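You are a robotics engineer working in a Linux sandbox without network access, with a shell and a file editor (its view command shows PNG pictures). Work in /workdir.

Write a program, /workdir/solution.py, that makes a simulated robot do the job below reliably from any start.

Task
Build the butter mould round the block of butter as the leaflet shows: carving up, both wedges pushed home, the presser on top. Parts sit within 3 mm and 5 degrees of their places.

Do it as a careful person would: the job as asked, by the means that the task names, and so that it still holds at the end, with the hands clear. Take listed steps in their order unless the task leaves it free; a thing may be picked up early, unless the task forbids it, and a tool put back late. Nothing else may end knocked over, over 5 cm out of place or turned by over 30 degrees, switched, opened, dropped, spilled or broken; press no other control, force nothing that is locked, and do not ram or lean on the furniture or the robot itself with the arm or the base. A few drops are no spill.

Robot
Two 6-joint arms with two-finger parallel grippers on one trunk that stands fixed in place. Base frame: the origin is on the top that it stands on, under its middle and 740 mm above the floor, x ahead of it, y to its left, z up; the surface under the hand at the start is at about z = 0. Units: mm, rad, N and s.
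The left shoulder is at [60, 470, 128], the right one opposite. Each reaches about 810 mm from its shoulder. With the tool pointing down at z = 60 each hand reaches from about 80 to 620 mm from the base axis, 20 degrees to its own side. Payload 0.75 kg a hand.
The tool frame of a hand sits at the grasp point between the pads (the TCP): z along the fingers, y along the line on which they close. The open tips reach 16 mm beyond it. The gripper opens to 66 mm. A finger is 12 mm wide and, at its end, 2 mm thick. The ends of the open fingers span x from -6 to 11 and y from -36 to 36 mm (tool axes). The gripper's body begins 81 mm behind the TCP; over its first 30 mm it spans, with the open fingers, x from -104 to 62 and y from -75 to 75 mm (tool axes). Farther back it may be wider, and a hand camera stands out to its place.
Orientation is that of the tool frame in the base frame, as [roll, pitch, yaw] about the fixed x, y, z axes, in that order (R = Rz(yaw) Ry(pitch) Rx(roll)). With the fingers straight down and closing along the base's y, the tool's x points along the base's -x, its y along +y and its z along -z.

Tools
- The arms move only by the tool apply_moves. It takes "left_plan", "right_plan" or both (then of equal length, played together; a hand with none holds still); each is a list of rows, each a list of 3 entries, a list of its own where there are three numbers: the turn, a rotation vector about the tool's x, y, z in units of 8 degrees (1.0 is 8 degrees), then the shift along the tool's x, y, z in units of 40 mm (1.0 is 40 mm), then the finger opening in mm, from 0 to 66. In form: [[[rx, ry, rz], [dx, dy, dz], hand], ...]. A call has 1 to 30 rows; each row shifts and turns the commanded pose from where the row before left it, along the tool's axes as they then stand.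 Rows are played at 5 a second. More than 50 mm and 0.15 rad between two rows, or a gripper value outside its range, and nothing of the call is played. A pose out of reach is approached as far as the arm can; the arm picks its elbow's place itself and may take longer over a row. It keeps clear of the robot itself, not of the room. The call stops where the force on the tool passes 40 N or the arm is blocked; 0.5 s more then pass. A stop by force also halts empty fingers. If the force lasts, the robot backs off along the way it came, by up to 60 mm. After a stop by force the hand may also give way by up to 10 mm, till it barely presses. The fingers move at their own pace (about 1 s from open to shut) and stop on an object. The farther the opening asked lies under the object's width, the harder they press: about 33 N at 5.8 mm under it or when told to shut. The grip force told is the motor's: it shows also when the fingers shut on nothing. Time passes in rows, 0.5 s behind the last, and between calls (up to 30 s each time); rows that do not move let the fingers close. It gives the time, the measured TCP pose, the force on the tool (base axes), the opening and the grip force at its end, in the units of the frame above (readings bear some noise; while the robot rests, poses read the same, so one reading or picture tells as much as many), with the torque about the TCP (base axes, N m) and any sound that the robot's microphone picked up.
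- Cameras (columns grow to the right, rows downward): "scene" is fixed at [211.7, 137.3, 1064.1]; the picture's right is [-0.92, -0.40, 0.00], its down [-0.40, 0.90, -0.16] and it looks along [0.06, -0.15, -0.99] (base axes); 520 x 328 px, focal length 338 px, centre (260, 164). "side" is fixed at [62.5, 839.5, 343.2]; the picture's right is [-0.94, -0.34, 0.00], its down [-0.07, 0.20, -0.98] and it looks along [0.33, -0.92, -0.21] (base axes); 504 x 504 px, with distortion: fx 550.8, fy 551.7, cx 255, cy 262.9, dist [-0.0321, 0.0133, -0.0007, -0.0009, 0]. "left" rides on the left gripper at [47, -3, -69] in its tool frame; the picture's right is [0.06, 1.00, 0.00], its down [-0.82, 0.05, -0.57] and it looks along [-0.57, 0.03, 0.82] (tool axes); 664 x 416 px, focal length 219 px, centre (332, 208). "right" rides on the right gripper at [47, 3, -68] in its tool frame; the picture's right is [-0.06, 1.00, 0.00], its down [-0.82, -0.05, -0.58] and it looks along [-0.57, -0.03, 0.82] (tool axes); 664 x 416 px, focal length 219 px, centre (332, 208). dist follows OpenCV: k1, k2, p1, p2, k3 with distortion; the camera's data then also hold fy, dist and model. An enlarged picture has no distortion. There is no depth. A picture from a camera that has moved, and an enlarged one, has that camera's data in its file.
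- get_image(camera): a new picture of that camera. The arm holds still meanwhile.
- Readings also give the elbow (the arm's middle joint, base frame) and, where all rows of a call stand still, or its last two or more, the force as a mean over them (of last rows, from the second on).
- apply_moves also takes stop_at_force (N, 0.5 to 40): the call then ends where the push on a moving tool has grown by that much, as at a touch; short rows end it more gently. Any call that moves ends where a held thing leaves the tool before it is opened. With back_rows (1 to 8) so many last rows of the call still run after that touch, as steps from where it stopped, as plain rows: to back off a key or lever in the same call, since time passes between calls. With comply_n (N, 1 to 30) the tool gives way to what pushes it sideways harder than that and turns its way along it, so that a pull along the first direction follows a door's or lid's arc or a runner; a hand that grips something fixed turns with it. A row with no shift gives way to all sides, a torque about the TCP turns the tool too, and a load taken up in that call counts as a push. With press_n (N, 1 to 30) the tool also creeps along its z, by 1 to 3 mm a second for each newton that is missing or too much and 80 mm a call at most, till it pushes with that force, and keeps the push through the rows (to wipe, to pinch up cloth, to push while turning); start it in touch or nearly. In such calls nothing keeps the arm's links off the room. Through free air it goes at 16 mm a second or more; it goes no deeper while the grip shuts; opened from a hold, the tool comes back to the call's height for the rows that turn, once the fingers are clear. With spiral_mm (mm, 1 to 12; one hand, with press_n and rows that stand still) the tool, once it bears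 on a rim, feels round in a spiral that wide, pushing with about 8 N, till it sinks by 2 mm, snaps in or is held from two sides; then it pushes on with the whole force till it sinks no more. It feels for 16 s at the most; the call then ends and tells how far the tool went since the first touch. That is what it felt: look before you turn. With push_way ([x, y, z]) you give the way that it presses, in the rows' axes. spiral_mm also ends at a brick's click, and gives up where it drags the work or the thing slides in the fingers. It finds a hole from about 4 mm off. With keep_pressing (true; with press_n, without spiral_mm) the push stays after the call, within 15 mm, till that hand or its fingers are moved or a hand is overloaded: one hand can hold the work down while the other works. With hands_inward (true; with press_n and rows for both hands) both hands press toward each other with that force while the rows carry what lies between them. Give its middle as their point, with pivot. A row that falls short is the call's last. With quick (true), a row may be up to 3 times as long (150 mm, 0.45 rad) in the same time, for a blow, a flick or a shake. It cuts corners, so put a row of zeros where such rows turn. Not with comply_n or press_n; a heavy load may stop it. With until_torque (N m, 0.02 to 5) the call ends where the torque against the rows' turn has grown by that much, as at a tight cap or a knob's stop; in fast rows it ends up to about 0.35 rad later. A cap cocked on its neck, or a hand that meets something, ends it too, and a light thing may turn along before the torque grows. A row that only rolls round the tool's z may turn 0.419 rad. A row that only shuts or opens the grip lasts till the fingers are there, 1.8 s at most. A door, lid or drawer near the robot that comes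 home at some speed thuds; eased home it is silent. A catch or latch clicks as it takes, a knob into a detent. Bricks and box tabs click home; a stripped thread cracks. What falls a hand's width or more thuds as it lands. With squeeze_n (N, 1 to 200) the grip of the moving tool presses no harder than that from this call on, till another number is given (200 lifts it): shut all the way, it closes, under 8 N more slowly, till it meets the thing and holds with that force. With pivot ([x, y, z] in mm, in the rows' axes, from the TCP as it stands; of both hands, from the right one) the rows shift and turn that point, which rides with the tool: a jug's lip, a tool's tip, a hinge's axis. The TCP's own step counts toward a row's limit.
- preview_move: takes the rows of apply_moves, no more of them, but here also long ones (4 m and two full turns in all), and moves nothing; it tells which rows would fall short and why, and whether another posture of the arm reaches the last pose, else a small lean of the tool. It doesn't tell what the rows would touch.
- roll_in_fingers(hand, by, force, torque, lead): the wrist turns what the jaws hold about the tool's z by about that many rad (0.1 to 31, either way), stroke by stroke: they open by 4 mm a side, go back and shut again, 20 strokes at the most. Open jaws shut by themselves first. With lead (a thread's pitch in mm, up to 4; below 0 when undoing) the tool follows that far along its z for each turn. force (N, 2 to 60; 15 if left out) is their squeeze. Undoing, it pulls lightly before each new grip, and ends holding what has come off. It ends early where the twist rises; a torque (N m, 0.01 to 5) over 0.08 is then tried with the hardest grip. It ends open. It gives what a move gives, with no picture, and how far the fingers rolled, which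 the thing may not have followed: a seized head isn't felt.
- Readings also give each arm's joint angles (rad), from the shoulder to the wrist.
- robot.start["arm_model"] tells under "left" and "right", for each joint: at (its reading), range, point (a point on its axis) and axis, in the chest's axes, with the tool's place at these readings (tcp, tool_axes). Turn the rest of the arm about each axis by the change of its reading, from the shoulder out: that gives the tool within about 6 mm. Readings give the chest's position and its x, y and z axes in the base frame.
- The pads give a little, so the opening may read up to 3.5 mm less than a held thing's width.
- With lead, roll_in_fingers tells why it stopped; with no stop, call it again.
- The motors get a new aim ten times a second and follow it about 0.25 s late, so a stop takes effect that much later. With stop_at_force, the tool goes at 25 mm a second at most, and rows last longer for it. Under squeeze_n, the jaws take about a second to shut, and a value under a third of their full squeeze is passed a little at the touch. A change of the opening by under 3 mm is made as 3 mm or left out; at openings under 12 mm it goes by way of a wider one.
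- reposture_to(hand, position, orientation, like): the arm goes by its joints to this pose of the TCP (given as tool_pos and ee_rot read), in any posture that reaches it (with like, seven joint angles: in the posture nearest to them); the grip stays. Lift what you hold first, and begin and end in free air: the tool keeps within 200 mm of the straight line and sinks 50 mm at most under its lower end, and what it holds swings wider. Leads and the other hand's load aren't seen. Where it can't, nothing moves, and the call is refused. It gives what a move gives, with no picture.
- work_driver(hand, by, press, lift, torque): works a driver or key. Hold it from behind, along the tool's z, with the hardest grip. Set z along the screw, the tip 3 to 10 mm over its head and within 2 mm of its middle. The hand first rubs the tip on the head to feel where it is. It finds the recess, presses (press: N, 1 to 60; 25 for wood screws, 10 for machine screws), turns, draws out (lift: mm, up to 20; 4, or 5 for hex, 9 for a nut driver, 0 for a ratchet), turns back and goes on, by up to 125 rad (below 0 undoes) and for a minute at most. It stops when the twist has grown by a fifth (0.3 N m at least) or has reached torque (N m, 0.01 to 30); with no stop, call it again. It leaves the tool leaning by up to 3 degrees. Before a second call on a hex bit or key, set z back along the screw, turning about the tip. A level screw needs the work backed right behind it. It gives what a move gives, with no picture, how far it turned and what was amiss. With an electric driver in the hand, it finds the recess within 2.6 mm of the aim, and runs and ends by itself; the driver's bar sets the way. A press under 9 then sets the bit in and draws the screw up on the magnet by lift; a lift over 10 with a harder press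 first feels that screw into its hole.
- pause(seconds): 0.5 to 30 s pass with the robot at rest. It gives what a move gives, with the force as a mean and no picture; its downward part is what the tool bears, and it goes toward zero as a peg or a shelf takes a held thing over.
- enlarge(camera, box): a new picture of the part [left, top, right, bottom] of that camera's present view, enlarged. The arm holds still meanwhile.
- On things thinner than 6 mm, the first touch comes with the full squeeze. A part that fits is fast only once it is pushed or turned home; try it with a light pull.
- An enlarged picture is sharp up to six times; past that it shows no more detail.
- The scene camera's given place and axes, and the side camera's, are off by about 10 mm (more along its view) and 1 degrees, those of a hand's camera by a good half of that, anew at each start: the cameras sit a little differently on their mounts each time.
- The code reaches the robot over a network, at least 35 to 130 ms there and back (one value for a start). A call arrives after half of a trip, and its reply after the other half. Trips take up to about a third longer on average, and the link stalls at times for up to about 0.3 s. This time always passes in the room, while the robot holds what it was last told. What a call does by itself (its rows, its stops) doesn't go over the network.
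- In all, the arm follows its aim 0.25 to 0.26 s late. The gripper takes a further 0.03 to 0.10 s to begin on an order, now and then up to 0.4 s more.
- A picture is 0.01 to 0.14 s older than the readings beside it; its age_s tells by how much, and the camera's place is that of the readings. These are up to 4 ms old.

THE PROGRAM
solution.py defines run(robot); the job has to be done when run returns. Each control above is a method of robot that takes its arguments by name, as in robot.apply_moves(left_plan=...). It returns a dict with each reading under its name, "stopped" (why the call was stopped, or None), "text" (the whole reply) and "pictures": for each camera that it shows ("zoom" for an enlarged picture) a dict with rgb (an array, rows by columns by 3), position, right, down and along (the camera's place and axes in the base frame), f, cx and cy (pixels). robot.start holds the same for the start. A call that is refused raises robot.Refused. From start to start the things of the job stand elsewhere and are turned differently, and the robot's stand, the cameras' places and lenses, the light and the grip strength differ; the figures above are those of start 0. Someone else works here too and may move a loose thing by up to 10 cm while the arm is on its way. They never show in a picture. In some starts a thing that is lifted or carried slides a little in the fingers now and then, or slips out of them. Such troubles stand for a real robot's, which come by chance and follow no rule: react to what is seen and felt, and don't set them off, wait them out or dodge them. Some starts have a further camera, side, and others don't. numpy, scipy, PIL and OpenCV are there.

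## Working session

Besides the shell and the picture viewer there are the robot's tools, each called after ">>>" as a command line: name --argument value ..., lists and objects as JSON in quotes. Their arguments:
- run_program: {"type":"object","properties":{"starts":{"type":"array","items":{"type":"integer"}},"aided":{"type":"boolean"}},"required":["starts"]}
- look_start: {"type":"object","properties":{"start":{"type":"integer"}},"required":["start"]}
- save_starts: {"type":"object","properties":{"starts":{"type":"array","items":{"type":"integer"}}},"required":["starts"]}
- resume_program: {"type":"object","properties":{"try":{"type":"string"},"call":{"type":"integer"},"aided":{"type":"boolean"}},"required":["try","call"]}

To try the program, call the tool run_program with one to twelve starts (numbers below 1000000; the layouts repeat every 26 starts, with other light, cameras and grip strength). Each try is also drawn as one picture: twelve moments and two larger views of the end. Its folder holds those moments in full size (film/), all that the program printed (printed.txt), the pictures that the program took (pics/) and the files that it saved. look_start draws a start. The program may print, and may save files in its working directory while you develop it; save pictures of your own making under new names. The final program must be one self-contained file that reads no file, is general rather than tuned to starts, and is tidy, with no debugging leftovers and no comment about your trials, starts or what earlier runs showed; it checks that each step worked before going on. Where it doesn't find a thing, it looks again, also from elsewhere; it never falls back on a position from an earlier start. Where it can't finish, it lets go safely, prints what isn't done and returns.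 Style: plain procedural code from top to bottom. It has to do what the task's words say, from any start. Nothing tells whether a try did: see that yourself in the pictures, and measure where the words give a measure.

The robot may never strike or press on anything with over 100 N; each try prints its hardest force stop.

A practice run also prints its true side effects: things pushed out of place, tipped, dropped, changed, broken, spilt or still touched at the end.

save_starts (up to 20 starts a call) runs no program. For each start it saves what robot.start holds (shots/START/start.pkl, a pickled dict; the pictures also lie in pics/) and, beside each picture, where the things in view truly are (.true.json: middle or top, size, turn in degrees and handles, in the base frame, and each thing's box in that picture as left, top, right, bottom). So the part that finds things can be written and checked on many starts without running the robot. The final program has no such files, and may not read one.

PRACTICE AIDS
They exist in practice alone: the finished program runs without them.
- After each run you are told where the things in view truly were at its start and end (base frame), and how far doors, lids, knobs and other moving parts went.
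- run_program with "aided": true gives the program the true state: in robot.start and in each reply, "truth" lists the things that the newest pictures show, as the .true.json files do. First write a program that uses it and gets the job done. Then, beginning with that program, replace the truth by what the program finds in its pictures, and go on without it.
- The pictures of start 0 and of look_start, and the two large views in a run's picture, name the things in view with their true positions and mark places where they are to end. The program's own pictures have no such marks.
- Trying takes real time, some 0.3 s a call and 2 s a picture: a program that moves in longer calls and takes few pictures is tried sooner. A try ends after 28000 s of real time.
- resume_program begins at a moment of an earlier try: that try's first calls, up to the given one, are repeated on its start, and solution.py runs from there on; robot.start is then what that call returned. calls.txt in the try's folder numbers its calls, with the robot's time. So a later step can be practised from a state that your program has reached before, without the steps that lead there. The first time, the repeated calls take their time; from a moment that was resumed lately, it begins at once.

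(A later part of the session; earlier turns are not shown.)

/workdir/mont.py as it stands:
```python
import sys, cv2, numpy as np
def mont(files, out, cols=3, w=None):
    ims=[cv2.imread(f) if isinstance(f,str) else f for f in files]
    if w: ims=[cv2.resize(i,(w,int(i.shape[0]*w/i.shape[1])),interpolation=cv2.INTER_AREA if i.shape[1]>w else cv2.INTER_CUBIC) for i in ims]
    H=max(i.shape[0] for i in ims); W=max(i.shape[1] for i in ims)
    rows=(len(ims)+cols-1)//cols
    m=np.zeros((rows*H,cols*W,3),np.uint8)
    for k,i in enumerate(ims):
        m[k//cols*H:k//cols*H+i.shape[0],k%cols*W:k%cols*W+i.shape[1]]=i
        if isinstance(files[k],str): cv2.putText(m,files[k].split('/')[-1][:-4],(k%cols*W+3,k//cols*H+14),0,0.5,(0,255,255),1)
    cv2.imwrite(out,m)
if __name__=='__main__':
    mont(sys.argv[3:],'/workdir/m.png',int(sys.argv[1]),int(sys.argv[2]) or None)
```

```bash
cd /workdir; head -66 runs/004_start3/printed.txt | cut -c1-170; ls runs/004_start3/pics; python3 mont.py 3 0 runs/004_start3/pics/00[2-9]*.png runs/004_start3/pics/01*.png
```

```text
start 0.0 [350.7, 32.4, 214.9] [3.122, -0.014, 3.135] [-0.6, 0.2, 0.3] 65.9 None [0.984, 0.784, 0.0, 0.391, 0.002, 1.993, 0.977]
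[0, 0, 0] 1.0 [350.5, 32.7, 215.0] [3.121, -0.016, 3.135] [-0.7, 1.1, 0.4] 65.9 None [0.984, 0.782, 0.0, 0.391, 0.002, 1.995, 0.977]
[0, 0, 0] 1.8 [351.0, 32.0, 214.8] [3.124, -0.014, 3.135] [2.9, -4.3, 1.8] 65.9 None [0.984, 0.782, 0.0, 0.391, 0.002, 1.99, 0.977]
[0, 0, 0] 2.6 [351.0, 32.0, 214.7] [3.124, -0.014, 3.135] [1.8, -3.3, 2.0] 65.9 None [0.984, 0.782, 0.0, 0.393, 0.002, 1.99, 0.977]
[40, 20, 0] 3.6 [312.5, 53.6, 210.0] [3.115, -0.018, 3.135] [3.5, -6.6, 2.6] 65.9 None [1.025, 0.506, 0.0, 0.904, 0.002, 1.765, 1.016]
[0, 0, 0] 4.4 [312.0, 54.5, 210.1] [3.113, -0.019, 3.135] [4.6, -7.0, 1.8] 65.9 None [1.025, 0.501, 0.0, 0.913, 0.002, 1.763, 1.016]
[0, 0, 0] 7.0 [311.8, 54.7, 210.3] [3.113, -0.019, 3.135] [3.9, -7.2, 2.1] 65.9 None [1.025, 0.499, 0.0, 0.913, 0.002, 1.763, 1.018]
[0.5, 0, 0] 7.8 [311.7, 54.7, 210.4] [3.113, -0.019, 3.135] [1.0, -1.0, -0.2] 65.9 None [1.025, 0.499, 0.0, 0.913, 0.002, 1.763, 1.018]
[0.5, 0, 0] 8.6 [311.7, 54.7, 210.5] [3.114, -0.019, 3.136] [2.4, -2.8, 0.0] 65.9 None [1.025, 0.499, 0.0, 0.913, 0.002, 1.763, 1.019]
[0.5, 0, 0] 9.4 [311.6, 54.7, 210.6] [3.114, -0.017, 3.136] [2.0, -2.2, 0.4] 65.9 None [1.026, 0.499, 0.0, 0.913, 0.002, 1.763, 1.019]
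[0.5, 0, 0] 10.2 [311.6, 54.6, 210.6] [3.115, -0.017, 3.136] [1.8, -3.3, 0.5] 65.9 None [1.026, 0.499, 0.0, 0.913, 0.002, 1.763, 1.021]
[0.5, 0, 0] 11.0 [310.5, 54.0, 210.7] [3.115, -0.017, 3.136] [3.3, -3.2, 1.8] 65.9 None [1.028, 0.499, 0.0, 0.915, 0.002, 1.763, 1.023]
[0.5, 0, 0] 11.8 [310.4, 54.0, 210.8] [3.115, -0.017, 3.136] [2.6, -3.8, 1.6] 65.9 None [1.028, 0.499, 0.0, 0.915, 0.002, 1.761, 1.023]
[0.5, 0, 0] 12.6 [310.4, 54.0, 210.9] [3.115, -0.017, 3.136] [3.5, -4.0, 1.0] 65.9 None [1.028, 0.497, 0.0, 0.915, 0.002, 1.761, 1.023]
[0.5, 0, 0] 13.4 [309.0, 53.6, 210.7] [3.115, -0.017, 3.136] [3.7, -4.5, 1.2] 65.9 None [1.031, 0.497, 0.0, 0.915, 0.002, 1.761, 1.025]
[-0.5, 0, 0] 14.2 [308.9, 53.6, 210.8] [3.115, -0.017, 3.136] [2.8, -3.9, 0.5] 65.9 None [1.031, 0.497, 0.0, 0.915, 0.002, 1.761, 1.025]
[-0.5, 0, 0] 15.0 [308.7, 53.9, 211.0] [3.114, -0.019, 3.136] [0.1, -0.1, -1.6] 65.9 None [1.031, 0.497, 0.0, 0.915, 0.002, 1.765, 1.025]
[-0.5, 0, 0] 15.9 [308.5, 54.0, 211.2] [3.114, -0.019, 3.136] [-0.5, 1.3, -1.8] 65.9 None [1.031, 0.497, 0.0, 0.915, 0.002, 1.765, 1.025]
[-0.5, 0, 0] 16.7 [308.6, 53.6, 211.5] [3.114, -0.019, 3.136] [-1.1, 1.2, -2.3] 65.9 None [1.031, 0.497, 0.0, 0.915, 0.002, 1.765, 1.025]
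[-0.5, 0, 0] 17.5 [308.4, 53.8, 212.0] [3.112, -0.019, 3.136] [-2.0, 3.9, -3.1] 65.9 None [1.031, 0.497, 0.0, 0.913, 0.002, 1.768, 1.025]
[-0.5, 0, 0] 18.3 [308.4, 54.0, 212.3] [3.114, -0.019, 3.136] [-2.0, 2.7, -2.5] 65.9 None [1.031, 0.497, 0.0, 0.911, 0.002, 1.768, 1.025]
[-0.5, 0, 0] 19.1 [308.4, 54.0, 212.8] [3.114, -0.017, 3.137] [-2.5, 3.2, -3.6] 65.9 None [1.031, 0.497, 0.0, 0.909, 0.002, 1.768, 1.025]
[-0.5, 0, 0] 19.9 [308.8, 53.6, 213.7] [3.117, -0.018, 3.135] [-2.4, 4.3, -3.5] 65.9 None [1.031, 0.497, 0.0, 0.906, 0.002, 1.77, 1.025]
[-0.5, 0, 0] 20.7 [308.8, 53.2, 215.1] [3.119, -0.016, 3.135] [-3.3, 3.9, -2.6] 65.9 None [1.031, 0.497, 0.0, 0.902, 0.002, 1.772, 1.025]
[-0.5, 0, 0] 21.4 [309.2, 52.9, 216.5] [3.121, -0.014, 3.134] [-3.9, 5.3, -3.1] 65.9 None [1.031, 0.497, 0.0, 0.897, 0.002, 1.773, 1.025]
[-0.5, 0, 0] 22.2 [309.2, 52.9, 216.6] [3.121, -0.014, 3.134] [-3.4, 4.7, -3.1] 65.9 None [1.031, 0.497, 0.0, 0.895, 0.002, 1.773, 1.023]
[-0.5, 0, 0] 23.1 [309.3, 52.9, 216.7] [3.122, -0.014, 3.134] [-3.1, 5.5, -2.9] 65.9 None [1.031, 0.497, 0.0, 0.895, 0.002, 1.773, 1.023]
[0, 0, 1] 23.9 [309.4, 52.9, 216.8] [3.122, -0.014, 3.134] [-1.9, 2.5, -1.2] 65.9 None [1.031, 0.497, 0.0, 0.895, 0.002, 1.773, 1.023]
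[0, 0, 1] 24.7 [309.6, 52.4, 216.7] [3.124, -0.012, 3.135] [-0.8, 0.8, -0.1] 65.9 None [1.031, 0.497, 0.0, 0.895, 0.002, 1.77, 1.023]
[0, 0, 1] 25.5 [309.9, 52.0, 216.6] [3.126, -0.01, 3.135] [0.0, 1.2, -0.3] 65.9 None [1.031, 0.497, 0.0, 0.895, 0.002, 1.768, 1.023]
[0, 0, 1] 26.3 [310.4, 51.4, 216.1] [3.129, -0.008, 3.134] [0.8, -2.3, 2.1] 65.9 None [1.031, 0.497, 0.0, 0.897, 0.002, 1.763, 1.023]
[0, 0, 1] 27.1 [310.9, 51.0, 215.2] [3.131, -0.008, 3.134] [0.6, -2.2, 3.4] 65.9 None [1.031, 0.497, 0.0, 0.901, 0.002, 1.758, 1.023]
[0, 0, 1] 27.9 [311.0, 51.0, 214.9] [3.131, -0.008, 3.134] [0.6, -1.7, 1.7] 65.9 None [1.03, 0.497, 0.0, 0.901, 0.002, 1.758, 1.023]
[0, 0, 1] 28.7 [310.9, 50.9, 212.9] [3.129, -0.008, 3.134] [1.2, -3.8, 3.1] 65.9 None [1.03, 0.497, 0.0, 0.908, 0.002, 1.752, 1.023]
[0, 0, 1] 29.5 [310.9, 50.6, 212.0] [3.129, -0.008, 3.134] [1.8, -3.7, 2.2] 65.9 None [1.03, 0.497, 0.0, 0.911, 0.002, 1.749, 1.023]
[0, 0, 1] 30.3 [311.5, 50.6, 210.8] [3.129, -0.008, 3.134] [0.9, -2.7, 2.7] 65.9 None [1.03, 0.497, 0.0, 0.915, 0.002, 1.744, 1.023]
[0, 0, 1] 31.1 [311.4, 50.6, 209.5] [3.129, -0.008, 3.134] [1.6, -3.1, 2.3] 65.9 None [1.03, 0.497, 0.0, 0.918, 0.002, 1.74, 1.023]
[0, 0, -1] 31.9 [311.4, 50.7, 209.3] [3.129, -0.008, 3.134] [1.5, -3.3, 2.9] 65.9 None [1.03, 0.497, 0.0, 0.918, 0.002, 1.74, 1.021]
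[0, 0, -1] 32.7 [311.3, 51.2, 209.5] [3.126, -0.012, 3.134] [-1.1, 0.4, -0.1] 65.9 None [1.03, 0.497, 0.0, 0.918, 0.002, 1.744, 1.021]
[0, 0, -1] 33.5 [310.7, 52.0, 209.7] [3.122, -0.014, 3.134] [-1.6, 4.2, -2.1] 65.9 None [1.03, 0.497, 0.0, 0.918, 0.002, 1.749, 1.021]
[0, 0, -1] 34.3 [310.8, 52.0, 209.8] [3.122, -0.014, 3.134] [-1.8, 3.3, -2.1] 65.9 None [1.03, 0.497, 0.0, 0.918, 0.002, 1.749, 1.021]
[0, 0, -1] 35.1 [310.3, 52.9, 209.7] [3.119, -0.016, 3.134] [-2.8, 3.7, -2.5] 65.9 None [1.03, 0.497, 0.0, 0.918, 0.002, 1.754, 1.021]
[0, 0, -1] 35.9 [310.3, 53.4, 211.4] [3.119, -0.016, 3.134] [-4.3, 4.7, -3.3] 65.9 None [1.03, 0.497, 0.0, 0.913, 0.002, 1.759, 1.021]
[0, 0, -1] 36.7 [310.1, 53.3, 212.1] [3.119, -0.016, 3.134] [-2.6, 4.6, -1.5] 65.9 None [1.03, 0.497, 0.0, 0.909, 0.002, 1.763, 1.021]
[0, 0, -1] 37.5 [310.1, 53.4, 212.6] [3.117, -0.016, 3.134] [-3.7, 4.1, -3.1] 65.9 None [1.03, 0.497, 0.0, 0.908, 0.002, 1.765, 1.021]
[0, 0, -1] 38.3 [309.7, 54.0, 213.4] [3.117, -0.018, 3.134] [-1.9, 4.4, -2.9] 65.9 None [1.03, 0.497, 0.0, 0.906, 0.002, 1.768, 1.021]
[0, 0, -1] 39.1 [309.8, 53.9, 213.6] [3.117, -0.018, 3.134] [-2.6, 4.1, -2.3] 65.9 None [1.03, 0.497, 0.0, 0.906, 0.002, 1.768, 1.021]
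[0, 1, 0] 39.9 [310.0, 53.7, 213.7] [3.119, -0.016, 3.134] [0.5, -2.0, 0.2] 65.9 None [1.03, 0.497, 0.0, 0.904, 0.002, 1.768, 1.021]
[0, 1, 0] 40.7 [310.8, 53.9, 213.5] [3.119, -0.016, 3.133] [0.0, -1.5, 0.3] 65.9 None [1.028, 0.497, 0.0, 0.904, 0.002, 1.768, 1.019]
[0, 1, 0] 41.5 [311.1, 53.8, 213.5] [3.119, -0.016, 3.134] [1.3, -5.3, 2.2] 65.9 None [1.028, 0.497, 0.0, 0.904, 0.002, 1.766, 1.019]
[0, 1, 0] 42.3 [311.4, 53.9, 211.7] [3.119, -0.016, 3.134] [3.8, -6.0, 2.2] 65.9 None [1.026, 0.497, 0.0, 0.911, 0.002, 1.761, 1.018]
[0, 1, 0] 43.1 [311.1, 54.6, 210.7] [3.115, -0.017, 3.134] [2.9, -8.0, 2.7] 65.9 None [1.026, 0.497, 0.0, 0.916, 0.002, 1.759, 1.018]
[0, 1, 0] 43.9 [311.9, 55.4, 210.3] [3.115, -0.019, 3.135] [3.2, -5.8, 1.0] 65.9 None [1.023, 0.497, 0.0, 0.918, 0.003, 1.759, 1.016]
[0, 1, 0] 44.7 [311.6, 56.7, 210.0] [3.114, -0.019, 3.135] [4.7, -6.4, 2.6] 65.9 None [1.023, 0.49, 0.0, 0.929, 0.003, 1.756, 1.016]
[0, 1, 0] 45.5 [311.5, 57.6, 210.1] [3.114, -0.019, 3.135] [3.8, -6.6, 2.5] 65.9 None [1.023, 0.487, 0.0, 0.935, 0.003, 1.754, 1.014]
[0, -1, 0] 46.3 [311.5, 57.7, 210.2] [3.114, -0.019, 3.135] [4.6, -5.6, 1.1] 65.9 None [1.023, 0.487, 0.0, 0.935, 0.003, 1.754, 1.014]
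[0, -1, 0] 47.1 [310.9, 58.8, 210.8] [3.11, -0.023, 3.135] [-1.5, 2.6, -2.8] 65.9 None [1.023, 0.487, 0.0, 0.934, 0.003, 1.761, 1.014]
[0, -1, 0] 47.9 [311.0, 58.8, 211.1] [3.11, -0.023, 3.135] [-1.6, 2.6, -1.7] 65.9 None [1.023, 0.487, 0.0, 0.932, 0.003, 1.761, 1.014]
[0, -1, 0] 48.7 [311.1, 58.3, 213.4] [3.114, -0.019, 3.134] [-1.5, 2.5, -1.9] 65.9 None [1.023, 0.487, 0.0, 0.927, 0.003, 1.765, 1.014]
[0, -1, 0] 49.5 [311.3, 57.8, 215.2] [3.117, -0.018, 3.135] [-3.0, 4.7, -1.9] 65.9 None [1.023, 0.487, 0.0, 0.92, 0.003, 1.766, 1.014]
[0, -1, 0] 50.3 [312.0, 57.0, 217.5] [3.122, -0.014, 3.135] [-2.9, 6.3, -2.9] 65.9 None [1.023, 0.487, 0.0, 0.913, 0.003, 1.766, 1.014]
[0, -1, 0] 51.1 [312.2, 56.3, 218.0] [3.124, -0.014, 3.135] [-4.3, 6.2, -3.2] 65.9 None [1.023, 0.489, 0.0, 0.904, 0.003, 1.77, 1.014]
[0, -1, 0] 51.9 [312.6, 55.8, 218.8] [3.124, -0.012, 3.135] [-5.1, 7.0, -2.9] 65.9 None [1.023, 0.492, 0.0, 0.897, 0.003, 1.775, 1.016]
pause 57.5 [312.6, 55.1, 218.5] [3.126, -0.012, 3.135] [-3.0, 6.4, -2.7] 65.9 None [1.023, 0.496, 0.0, 0.892, 0.003, 1.775, 1.016]
t: 57.5
left_tool_pos: [312.6, 55.1, 218.5]
000_left.json
000_left.png
000_right.json
000_right.png
000_scene.json
000_scene.png
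000_side.json
000_side.png
075_left.json
075_left.png
077_left.json
077_left.png
078_zoom.json
078_zoom.png
080_left.json
080_left.png
081_zoom.json
081_zoom.png
083_left.json
083_left.png
084_zoom.json
084_zoom.png
086_left.json
086_left.png
087_zoom.json
087_zoom.png
088_zoom.json
088_zoom.png[ WARN:0@0.018] global loadsave.cpp:275 findDecoder imread_('runs/004_start3/pics/00[2-9]*.png'): can't open/read file: check file path/integrity
[ WARN:0@0.018] global loadsave.cpp:275 findDecoder imread_('runs/004_start3/pics/01*.png'): can't open/read file: check file path/integrity
Traceback (most recent call last):
  File "/workdir/mont.py", line 13, in <module>
    mont(sys.argv[3:],'/workdir/m.png',int(sys.argv[1]),int(sys.argv[2]) or None)
    ~~~~^^^^^^^^^^^^^^^^^^^^^^^^^^^^^^^^^^^^^^^^^^^^^^^^^^^^^^^^^^^^^^^^^^^^^^^^^
  File "/workdir/mont.py", line 5, in mont
    H=max(i.shape[0] for i in ims); W=max(i.shape[1] for i in ims)
  File "/workdir/mont.py", line 5, in <genexpr>
    H=max(i.shape[0] for i in ims); W=max(i.shape[1] for i in ims)
          ^^^^^^^
AttributeError: 'NoneType' object has no attribute 'shape'
```

View /workdir/m.png

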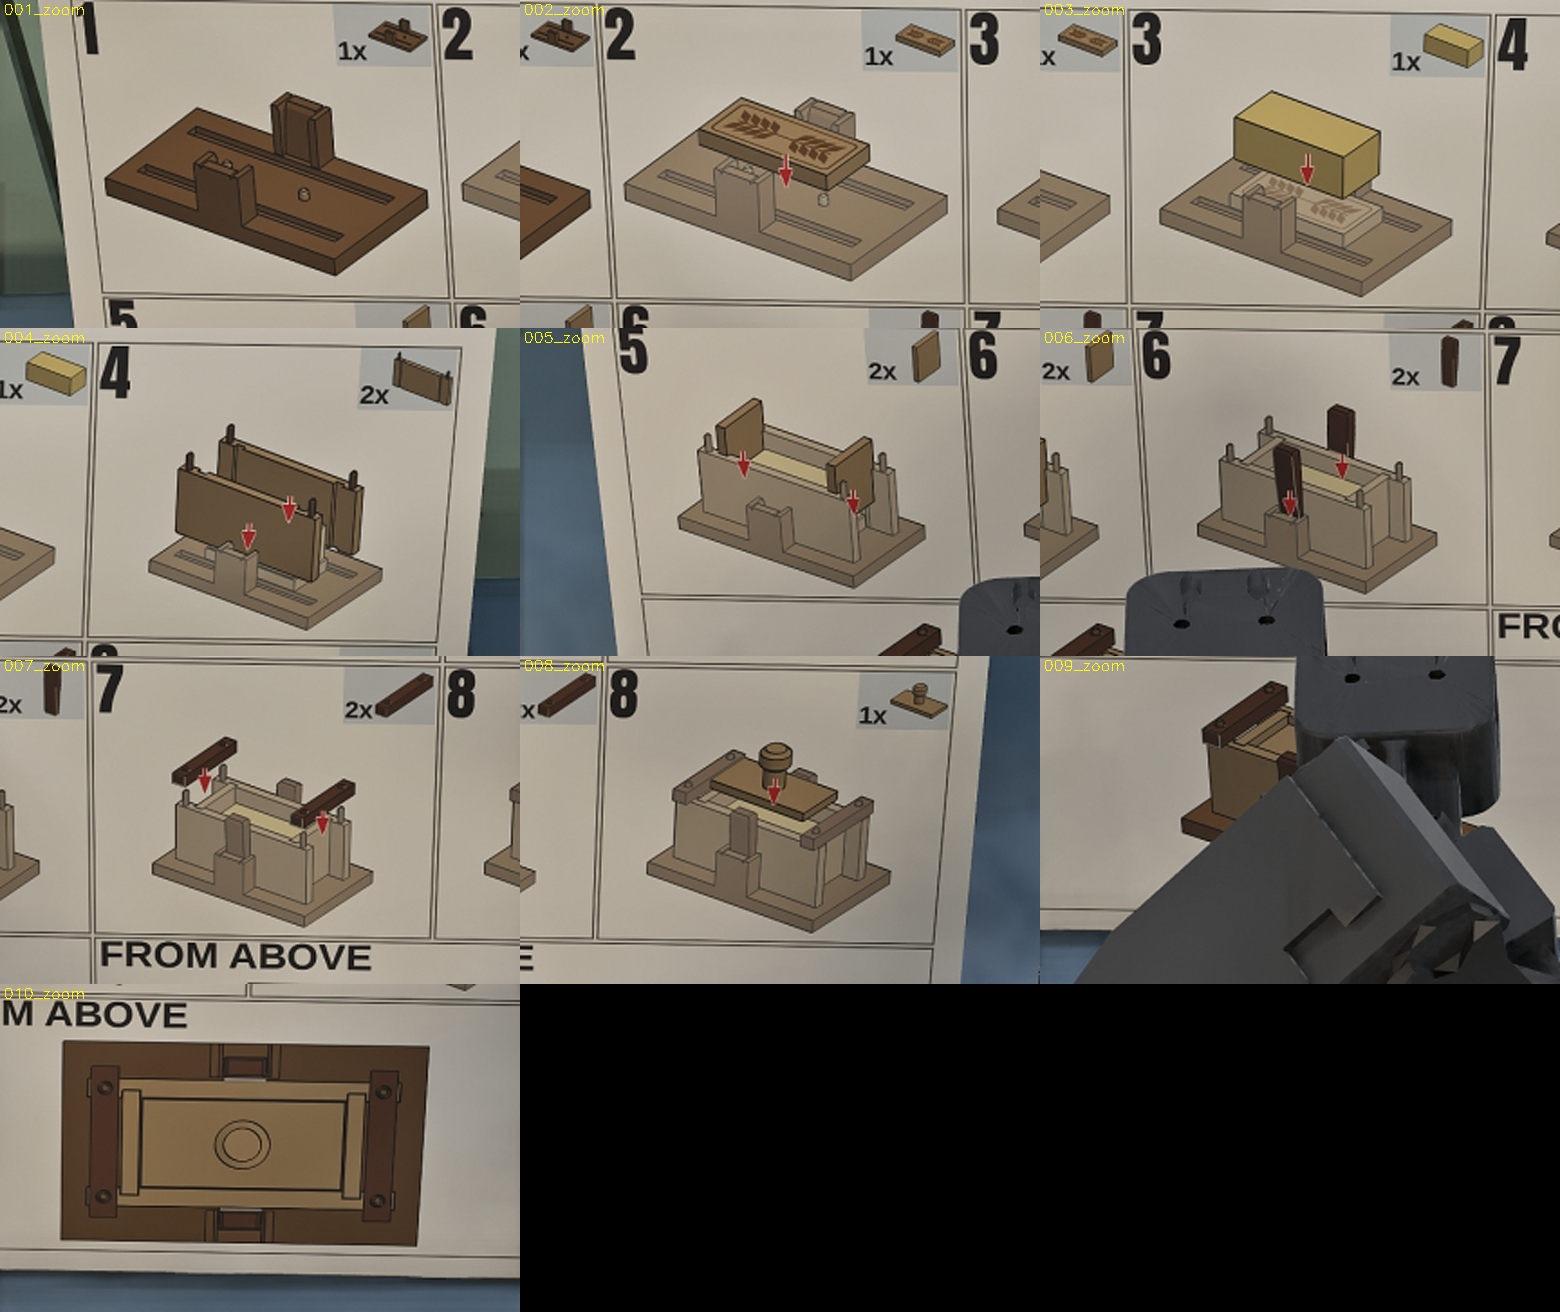

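```bash
cd /workdir; P=runs/004_start3/pics; python3 mont.py 2 0 $P/077_left.png $P/078_zoom.png $P/086_left.png $P/087_zoom.png $P/083_left.png $P/088_zoom.png; cat $P/078_zoom.json
```

```text
{"position": [266.2, 51.4, 287.6], "right": [-0.054, 0.9984, 0.0156], "down": [0.8236, 0.0357, 0.566], "along": [0.5646, 0.0435, -0.8242], "f": 660.2, "cx": 332.0, "cy": 208.0, "age_s": 0.044}
```

View /workdir/m.png

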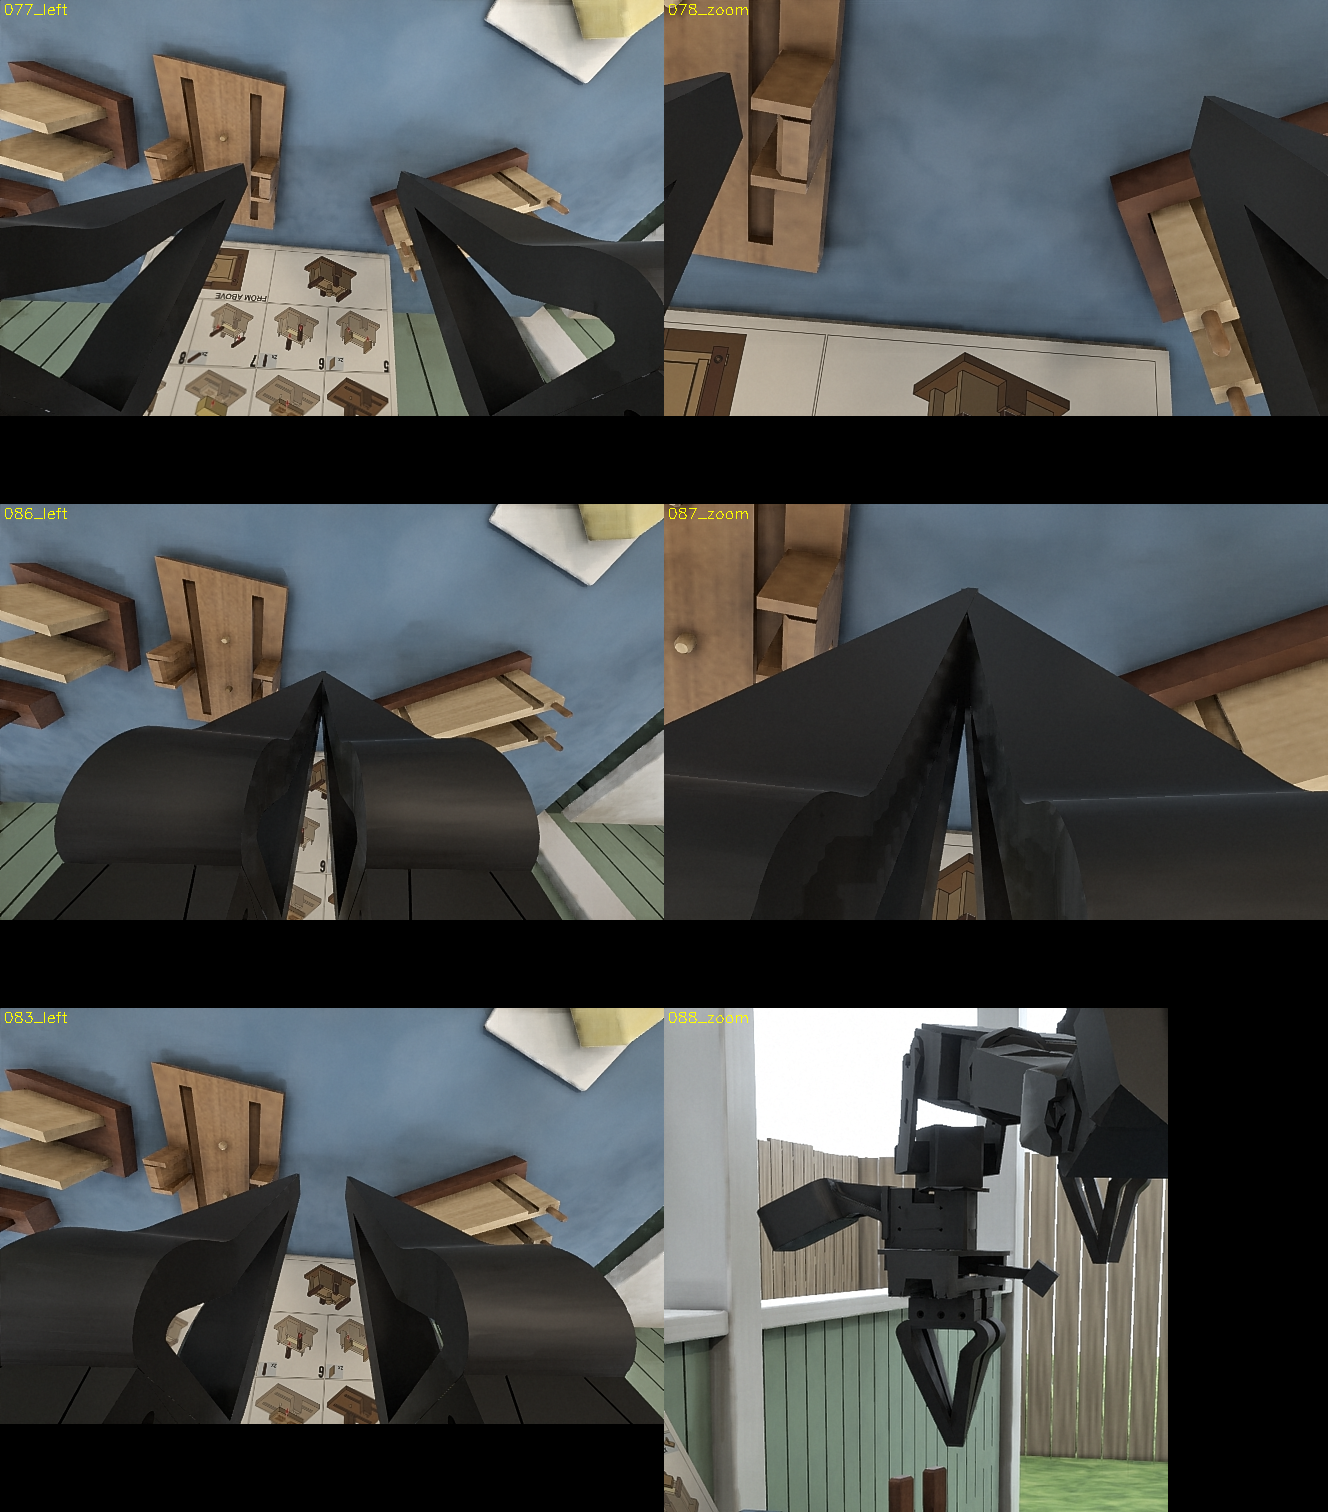

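```bash
cd /workdir; cat > dev/lib0.py <<'E'
import numpy as np, pickle
from scipy.spatial.transform import Rotation as Rot
np.set_printoptions(precision=2,suppress=True,linewidth=200)
def Ry(a): c,s=np.cos(a),np.sin(a); return np.array([[c,0,s],[0,1,0],[-s,0,c]])
def Rz(a): c,s=np.cos(a),np.sin(a); return np.array([[c,-s,0],[s,c,0],[0,0,1]])
def Rx(a): c,s=np.cos(a),np.sin(a); return np.array([[1,0,0],[0,c,-s],[0,s,c]])
def mk(R=None,p=(0,0,0)):
    T=np.eye(4); T[:3,3]=p
    if R is not None: T[:3,:3]=R
    return T
inv=np.linalg.inv
SG={'left':-1,'right':1}
SH={'left':np.array([60,470,128.]),'right':np.array([60,-470,128.])}
LO=np.array([-3.05,-1.81,0.035,-3.05,-1.83,-3.05]); HI=np.array([3.05,1.22,3.1,3.05,2.19,3.05])
def fk(h,q):
    s=SG[h]; R=Rz(s*q[0]); p=SH[h]+R@(Ry(q[1])@[60,0,300]+Ry(q[1]+q[2])@[0,0,300])
    R=R@Ry(q[1]+q[2])@Rz(s*q[3])@Ry(q[4])@Rz(s*q[5])
    return mk(R,p+200*R[:,2])
def ik(h,T):
    s=SG[h]; w=T[:3,3]-200*T[:3,2]-SH[h]
    az=np.arctan2(w[1],w[0]); r=np.hypot(w[0],w[1]); d=np.hypot(r,w[2]); a=np.hypot(60,300); b=300
    c=(d*d-a*a-b*b)/(2*a*b)
    if abs(c)>1: return None
    e=np.arccos(c); u=np.arctan2(r,w[2])-np.arctan2(b*np.sin(e),a+b*np.cos(e)); o=np.arctan2(60,300)
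    q1=u-o; q2=e+o
    M=(Rz(az)@Ry(q1+q2)).T@T[:3,:3]
    q4=np.arccos(np.clip(M[2,2],-1,1)); q3=np.arctan2(M[1,2],M[0,2]); q5=np.arctan2(M[2,1],-M[2,0])
    q=np.array([s*az,q1,q2,s*q3,q4,s*q5])
    return q if np.all(q>LO) and np.all(q<HI) else None
def pose(r,h): return mk(Rot.from_euler('xyz',r[h+'_ee_rot']).as_matrix(),r[h+'_tool_pos'])
def joints(r,h): return np.delete(np.array(r[h+'_joint angles']),2)
S={}
def init(robot):
    S['robot']=robot; S['r']=robot.start
    for h in SG:
        S[h]=dict(cmd=pose(robot.start,h),gap=66)
        p=robot.start['pictures'][h]
        S[h]['cam']=inv(pose(robot.start,h))@mk(np.array([p['right'],p['down'],p['along']]).T,p['position'])
def play(h,Ts,gap=None,**kw):
    if gap is not None: S[h]['gap']=gap
    rows=[]
    for T in Ts:
        D=inv(S[h]['cmd'])@T; S[h]['cmd']=T
        rows.append([list(Rot.from_matrix(D[:3,:3]).as_rotvec()/np.radians(8)),list(D[:3,3]/40),S[h]['gap']])
    for k in range(0,len(rows),30):
        S['r']=S['robot'].apply_moves(**{h+'_plan':rows[k:k+30]},**kw)
        if S['r']['stopped']: print('STOP',S['r']['stopped']); break
    return S['r']
def line(A,B,mm=35,rad=0.12):
    rv=Rot.from_matrix(A[:3,:3].T@B[:3,:3]).as_rotvec()
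    n=max(1,int(np.ceil(max(np.linalg.norm(B[:3,3]-A[:3,3])/mm,np.linalg.norm(rv)/rad))))
    return [mk(A[:3,:3]@Rot.from_rotvec(rv*t).as_matrix(),A[:3,3]+(B[:3,3]-A[:3,3])*t) for t in np.arange(1,n+1)/n]
def jpath(h,q0,q1):
    for n in range(1,200):
        Ts=[fk(h,q0+(q1-q0)*t) for t in np.arange(n+1)/n]
        if all(np.linalg.norm(a[:3,3]-b[:3,3])<40 and Rot.from_matrix(a[:3,:3].T@b[:3,:3]).magnitude()<0.13 for a,b in zip(Ts,Ts[1:])): return Ts[1:]
def goq(h,q,**kw): return play(h,jpath(h,ik(h,S[h]['cmd']),q),**kw)
def lookpose(h,P,D,az,el,up=0.3,roll=0):
    d=-np.array([np.cos(el)*np.cos(az),np.cos(el)*np.sin(az),np.sin(el)])
    right=np.array([np.sin(az),-np.cos(az),0]); down=np.cross(d,right)
    R=np.array([right,down,d]).T@Rz(roll)@Rx(-up)
    return mk(R,np.array(P)-D*d)@inv(S[h]['cam'])
def zoom_at(cam,P,rad):
    if cam in SG:
        C=pose(S['r'],cam)@S[cam]['cam']; p=S['robot'].start['pictures'][cam]
    else:
        p=S['robot'].start['pictures'][cam]; C=mk(np.array([p['right'],p['down'],p['along']]).T,p['position'])
    c=(inv(C)@np.r_[P,1])[:3]; u=p['f']*c[:2]/c[2]+[p['cx'],p['cy']]; H,W=p['rgb'].shape[:2]
    hh=p['f']*rad/c[2]; hw=hh*W/H
    box=[max(0,u[0]-hw),max(0,u[1]-hh),min(W,u[0]+hw),min(H,u[1]+hh)]
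    return S['robot'].enlarge(camera=cam,box=[int(b) for b in box])
E
cat dev/lib0.py > solution.py; cat >> solution.py <<'E'
def run(robot):
    init(robot)
    for h in SG: print(h, fk(h,joints(robot.start,h))[:3,3], robot.start[h+'_tool_pos'], ik(h,pose(robot.start,h)), joints(robot.start,h))
    th={}
    for t in robot.start['truth']: th.setdefault(t['name'],[]).append(t)
    def park(h): goq(h,np.array([0.0,-0.3,1.3,0,1.9,0]))
    park('left'); park('right')
    robot.get_image(camera='scene')
    log=[]
    jobs=[('right','butter mould bed',100,240),('right','short drying block',85,220),('right','wedge block',90,220),('right','presser',75,200),('right','tie bar',65,190),
          ('left','long drying block',120,270),('left','block of cold butter',85,220),('left','carved wheat plate',70,200),('left','butter mould bed',100,240)]
    last='right'
    for h,name,rad,D in jobs:
        if h!=last: park(last); last=h
        P=np.array(th[name][0]['centre'],float)
        if 'drying' in name or name=='wedge block': P[2]=50
        done=[]
        for el in (1.3,0.8):
            for az in np.arange(0,6.28,0.39):
                if sum(1 for e,a in done if e==el)>=(2 if el>1 else 3): break
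                if any(e==el and abs((a-az+np.pi)%(2*np.pi)-np.pi)<(1.5 if el>1 else 0.9) for e,a in done): continue
                T=lookpose(h,P,D,az,el); q=ik(h,T)
                if q is None or T[2,3]<150 or q[2]<0.45 or abs(q[3])>1.5 or q[4]<0.3 or T[0,3]>470 or np.hypot(*(T[:3,3]-200*T[:3,2])[:2])<200 or (T[:3,3]-200*T[:3,2])[0]>480: continue
                Ts=jpath(h,ik(h,S[h]['cmd']),q)
                if min(t[2,3] for t in Ts)<140: continue
                r=goq(h,q)
                if r['stopped']: return
                done.append((el,az))
                r2=zoom_at(h,P,rad+15)
                log.append((h,name,el,az,q,joints(r,h),r[h+'_wrist_force'],r[h+'_ft_torque']))
                print(name,el,round(az,2),(joints(r,h)-q)*1000)
    pickle.dump(log,open('geo_log.pkl','wb'))
E
```

```text
(no output)
```

>>> run_program --starts '[10]' --aided true

```text
start 10: the program ran to its end; ended at 110 s after 58 calls; force stops 0; side effects: none; picture: runs/005_start10/film.png
truly, at the start (base frame, mm): butter mould bed middle [269.0, 44.0, 32.0], turned -7.0 degrees; carved wheat plate middle [263.0, 202.0, 8.0], turned -21.0 degrees; block of cold butter middle [237.0, 425.0, 28.0], turned -87.0 degrees; grooved side board middle [427.0, 263.0, 61.0], turned -83.0 degrees; grooved side board middle [478.0, 269.0, 61.0], turned -83.0 degrees; end board middle [441.0, -111.0, 48.0], turned -23.0 degrees; end board middle [489.0, -131.0, 48.0], turned -23.0 degrees; wedge middle [341.0, -217.0, 57.0], turned -93.0 degrees; tie bar middle [103.0, -186.0, 8.0], turned -67.0 degrees; wedge middle [338.0, -279.0, 57.0], turned -93.0 degrees; tie bar middle [191.0, -335.0, 8.0], turned -92.0 degrees; presser middle [231.0, -86.0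, 30.0], turned 9.0 degrees; long drying block middle [452.0, 266.0, 12.0], turned -83.0 degrees; wedge block middle [339.0, -248.0, 18.0], turned -93.0 degrees; short drying block middle [465.0, -121.0, 12.0], turned -113.0 degrees; butter slab middle [271.0, 417.0, 3.0], turned -68.0 degrees
truly, at the end (base frame, mm): butter mould bed middle [269.0, 44.0, 32.0], turned -7.0 degrees; carved wheat plate middle [263.0, 202.0, 8.0], turned -21.0 degrees; block of cold butter middle [237.0, 425.0, 28.0], turned -87.0 degrees; grooved side board middle [427.0, 263.0, 61.0], turned -83.0 degrees; grooved side board middle [478.0, 269.0, 61.0], turned -83.0 degrees; end board middle [441.0, -111.0, 48.0], turned -23.0 degrees; end board middle [489.0, -131.0, 48.0], turned -23.0 degrees; wedge middle [341.0, -217.0, 57.0], turned -93.0 degrees; tie bar middle [103.0, -186.0, 8.0], turned -67.0 degrees; wedge middle [338.0, -279.0, 57.0], turned -93.0 degrees; tie bar middle [191.0, -335.0, 8.0], turned -92.0 degrees; presser middle [231.0, -86.0, 30.0], turned 9.0 degrees; long drying block middle [452.0, 266.0, 12.0], turned -83.0 degrees; butter slab middle [271.0, 417.0, 3.0], turned -68.0 degrees; short drying block middle [465.0, -121.0, 12.0], turned -113.0 degrees; leaflet middle [644.0, 39.0, 133.0], turned -88.0 degrees
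left [323.33 143.56 216.66] [322.7, 144.0, 217.0] [ 0.89  0.22  1.32 -0.    1.62  0.89] [0.89 0.22 1.32 0.   1.62 0.89]
right [ 269.48 -101.41  272.52] [269.3, -101.6, 272.6] [ 1.05  0.27  1.07 -0.    1.83  1.05] [1.05 0.27 1.07 0.   1.83 1.04]
butter mould bed 0.8 4.29 [ -1.98 -10.24  -1.87  -1.69   0.89  -1.28]
butter mould bed 0.8 5.46 [ 3.48 -4.89 11.09 -4.49 -3.5  10.82]
short drying block 1.3 1.56 [ -0.    18.18 -34.25  16.63  17.71  -8.51]
short drying block 1.3 3.12 [ -2.56  35.55 -29.55   9.4   14.01   9.98]
short drying block 0.8 2.34 [ -1.78   9.26 -18.75   7.57   9.99 -10.47]
short drying block 0.8 3.51 [  7.77  18.77 -15.48  -1.42   8.32  10.26]
short drying block 0.8 4.68 [-1.52 -2.35  6.67 12.63  0.67 -1.32]
wedge block 1.3 0.0 [-11.71  12.4   -5.97  17.91  -6.33   0.03]
wedge block 1.3 1.56 [-10.24   3.81   4.16  10.85  -3.74 -17.78]
wedge block 0.8 0.78 [-8.41 -0.95  1.43 11.96 -2.24 -7.11]
wedge block 0.8 1.95 [ -7.16  20.11 -17.09  10.26   4.23   1.67]
wedge block 0.8 3.12 [-6.46  9.07 -9.48  5.08  0.1  10.44]
presser 1.3 0.0 [-4.61 -6.87  8.39 -6.13 -4.2   8.06]
presser 1.3 1.56 [-5.3  -0.82 -1.27 -3.    2.78 -2.58]
long drying block 1.3 1.17 [-11.5   -6.9   13.48  10.28  -3.23   2.09]
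long drying block 1.3 2.73 [ -8.87  15.9   -5.66   5.17  -3.57 -14.79]
long drying block 0.8 1.56 [ -2.25  21.14 -10.7    6.33   7.17  -4.23]
long drying block 0.8 2.73 [-14.6    7.49  -4.72  18.82  -0.55 -25.73]
long drying block 0.8 3.9 [-6.11 -9.73 13.44  7.33 -5.6  -8.49]
block of cold butter 1.3 0.0 [ -9.94   8.21  -3.59  13.03 -11.71 -17.25]
block of cold butter 1.3 1.56 [ -6.92   1.89  -0.44  12.23  -9.59 -17.98]
butter mould bed 1.3 0.0 [-3.65 -0.16  3.19 -5.56  2.54 -4.23]
butter mould bed 1.3 1.56 [-6.15 17.31 -5.13 -4.87 -3.19 -9.8 ]
butter mould bed 0.8 0.39 [ 3.61 -3.31  6.85 -4.33 -0.47  5.8 ]
butter mould bed 0.8 1.56 [ -6.68  12.4   -8.75   1.35   0.77 -14.25]
```

```bash
cd /workdir; P=runs/005_start10/pics; ls $P | grep zoom.png | tr '\n' ' '; python3 mont.py 3 0 $(ls $P/*zoom.png | sed -n '1p;2p;22p;23p;24p;25p')
```

```text
006_zoom.png 009_zoom.png 013_zoom.png 015_zoom.png 018_zoom.png 020_zoom.png 023_zoom.png 025_zoom.png 029_zoom.png 031_zoom.png 034_zoom.png 036_zoom.png 039_zoom.png 043_zoom.png 047_zoom.png 050_zoom.png 052_zoom.png 055_zoom.png 057_zoom.png 061_zoom.png 063_zoom.png 066_zoom.png 068_zoom.png 071_zoom.png 073_zoom.png 
```

View /workdir/m.png

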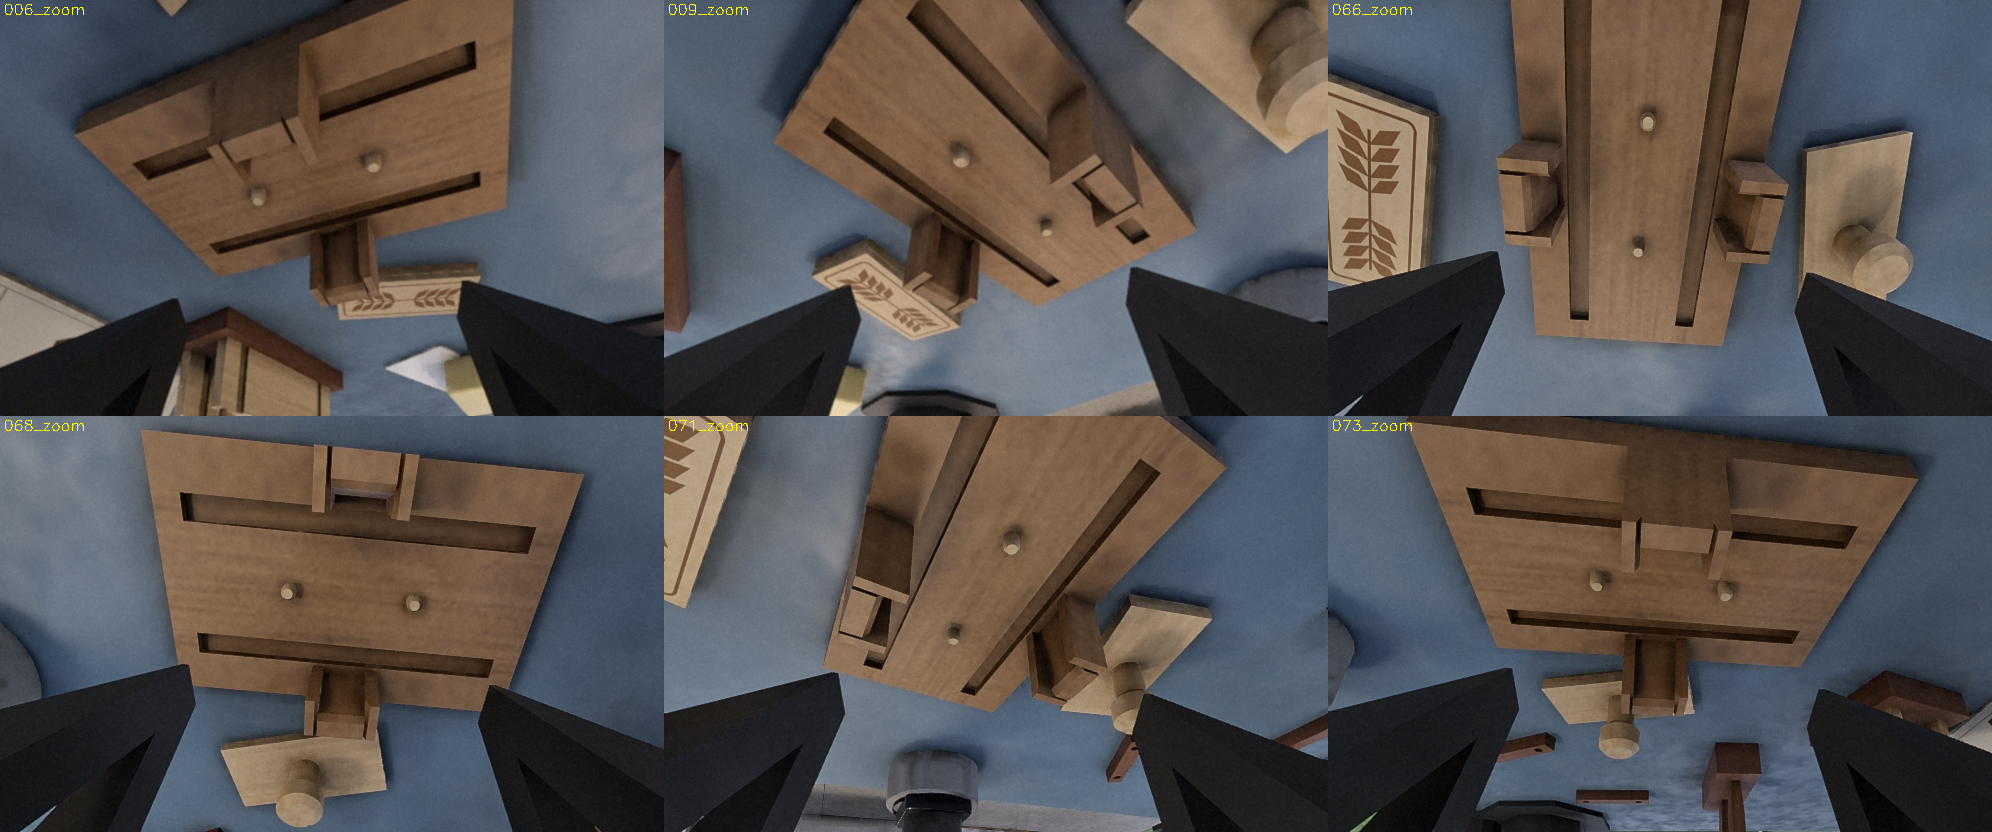

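```bash
cd /workdir; P=runs/005_start10/pics; python3 mont.py 3 0 $(ls $P/*zoom.png | sed -n '3p;5p;8p;10p;11p;12p;13p;15p;17p;18p;19p;20p')
```

```text
(no output)
```

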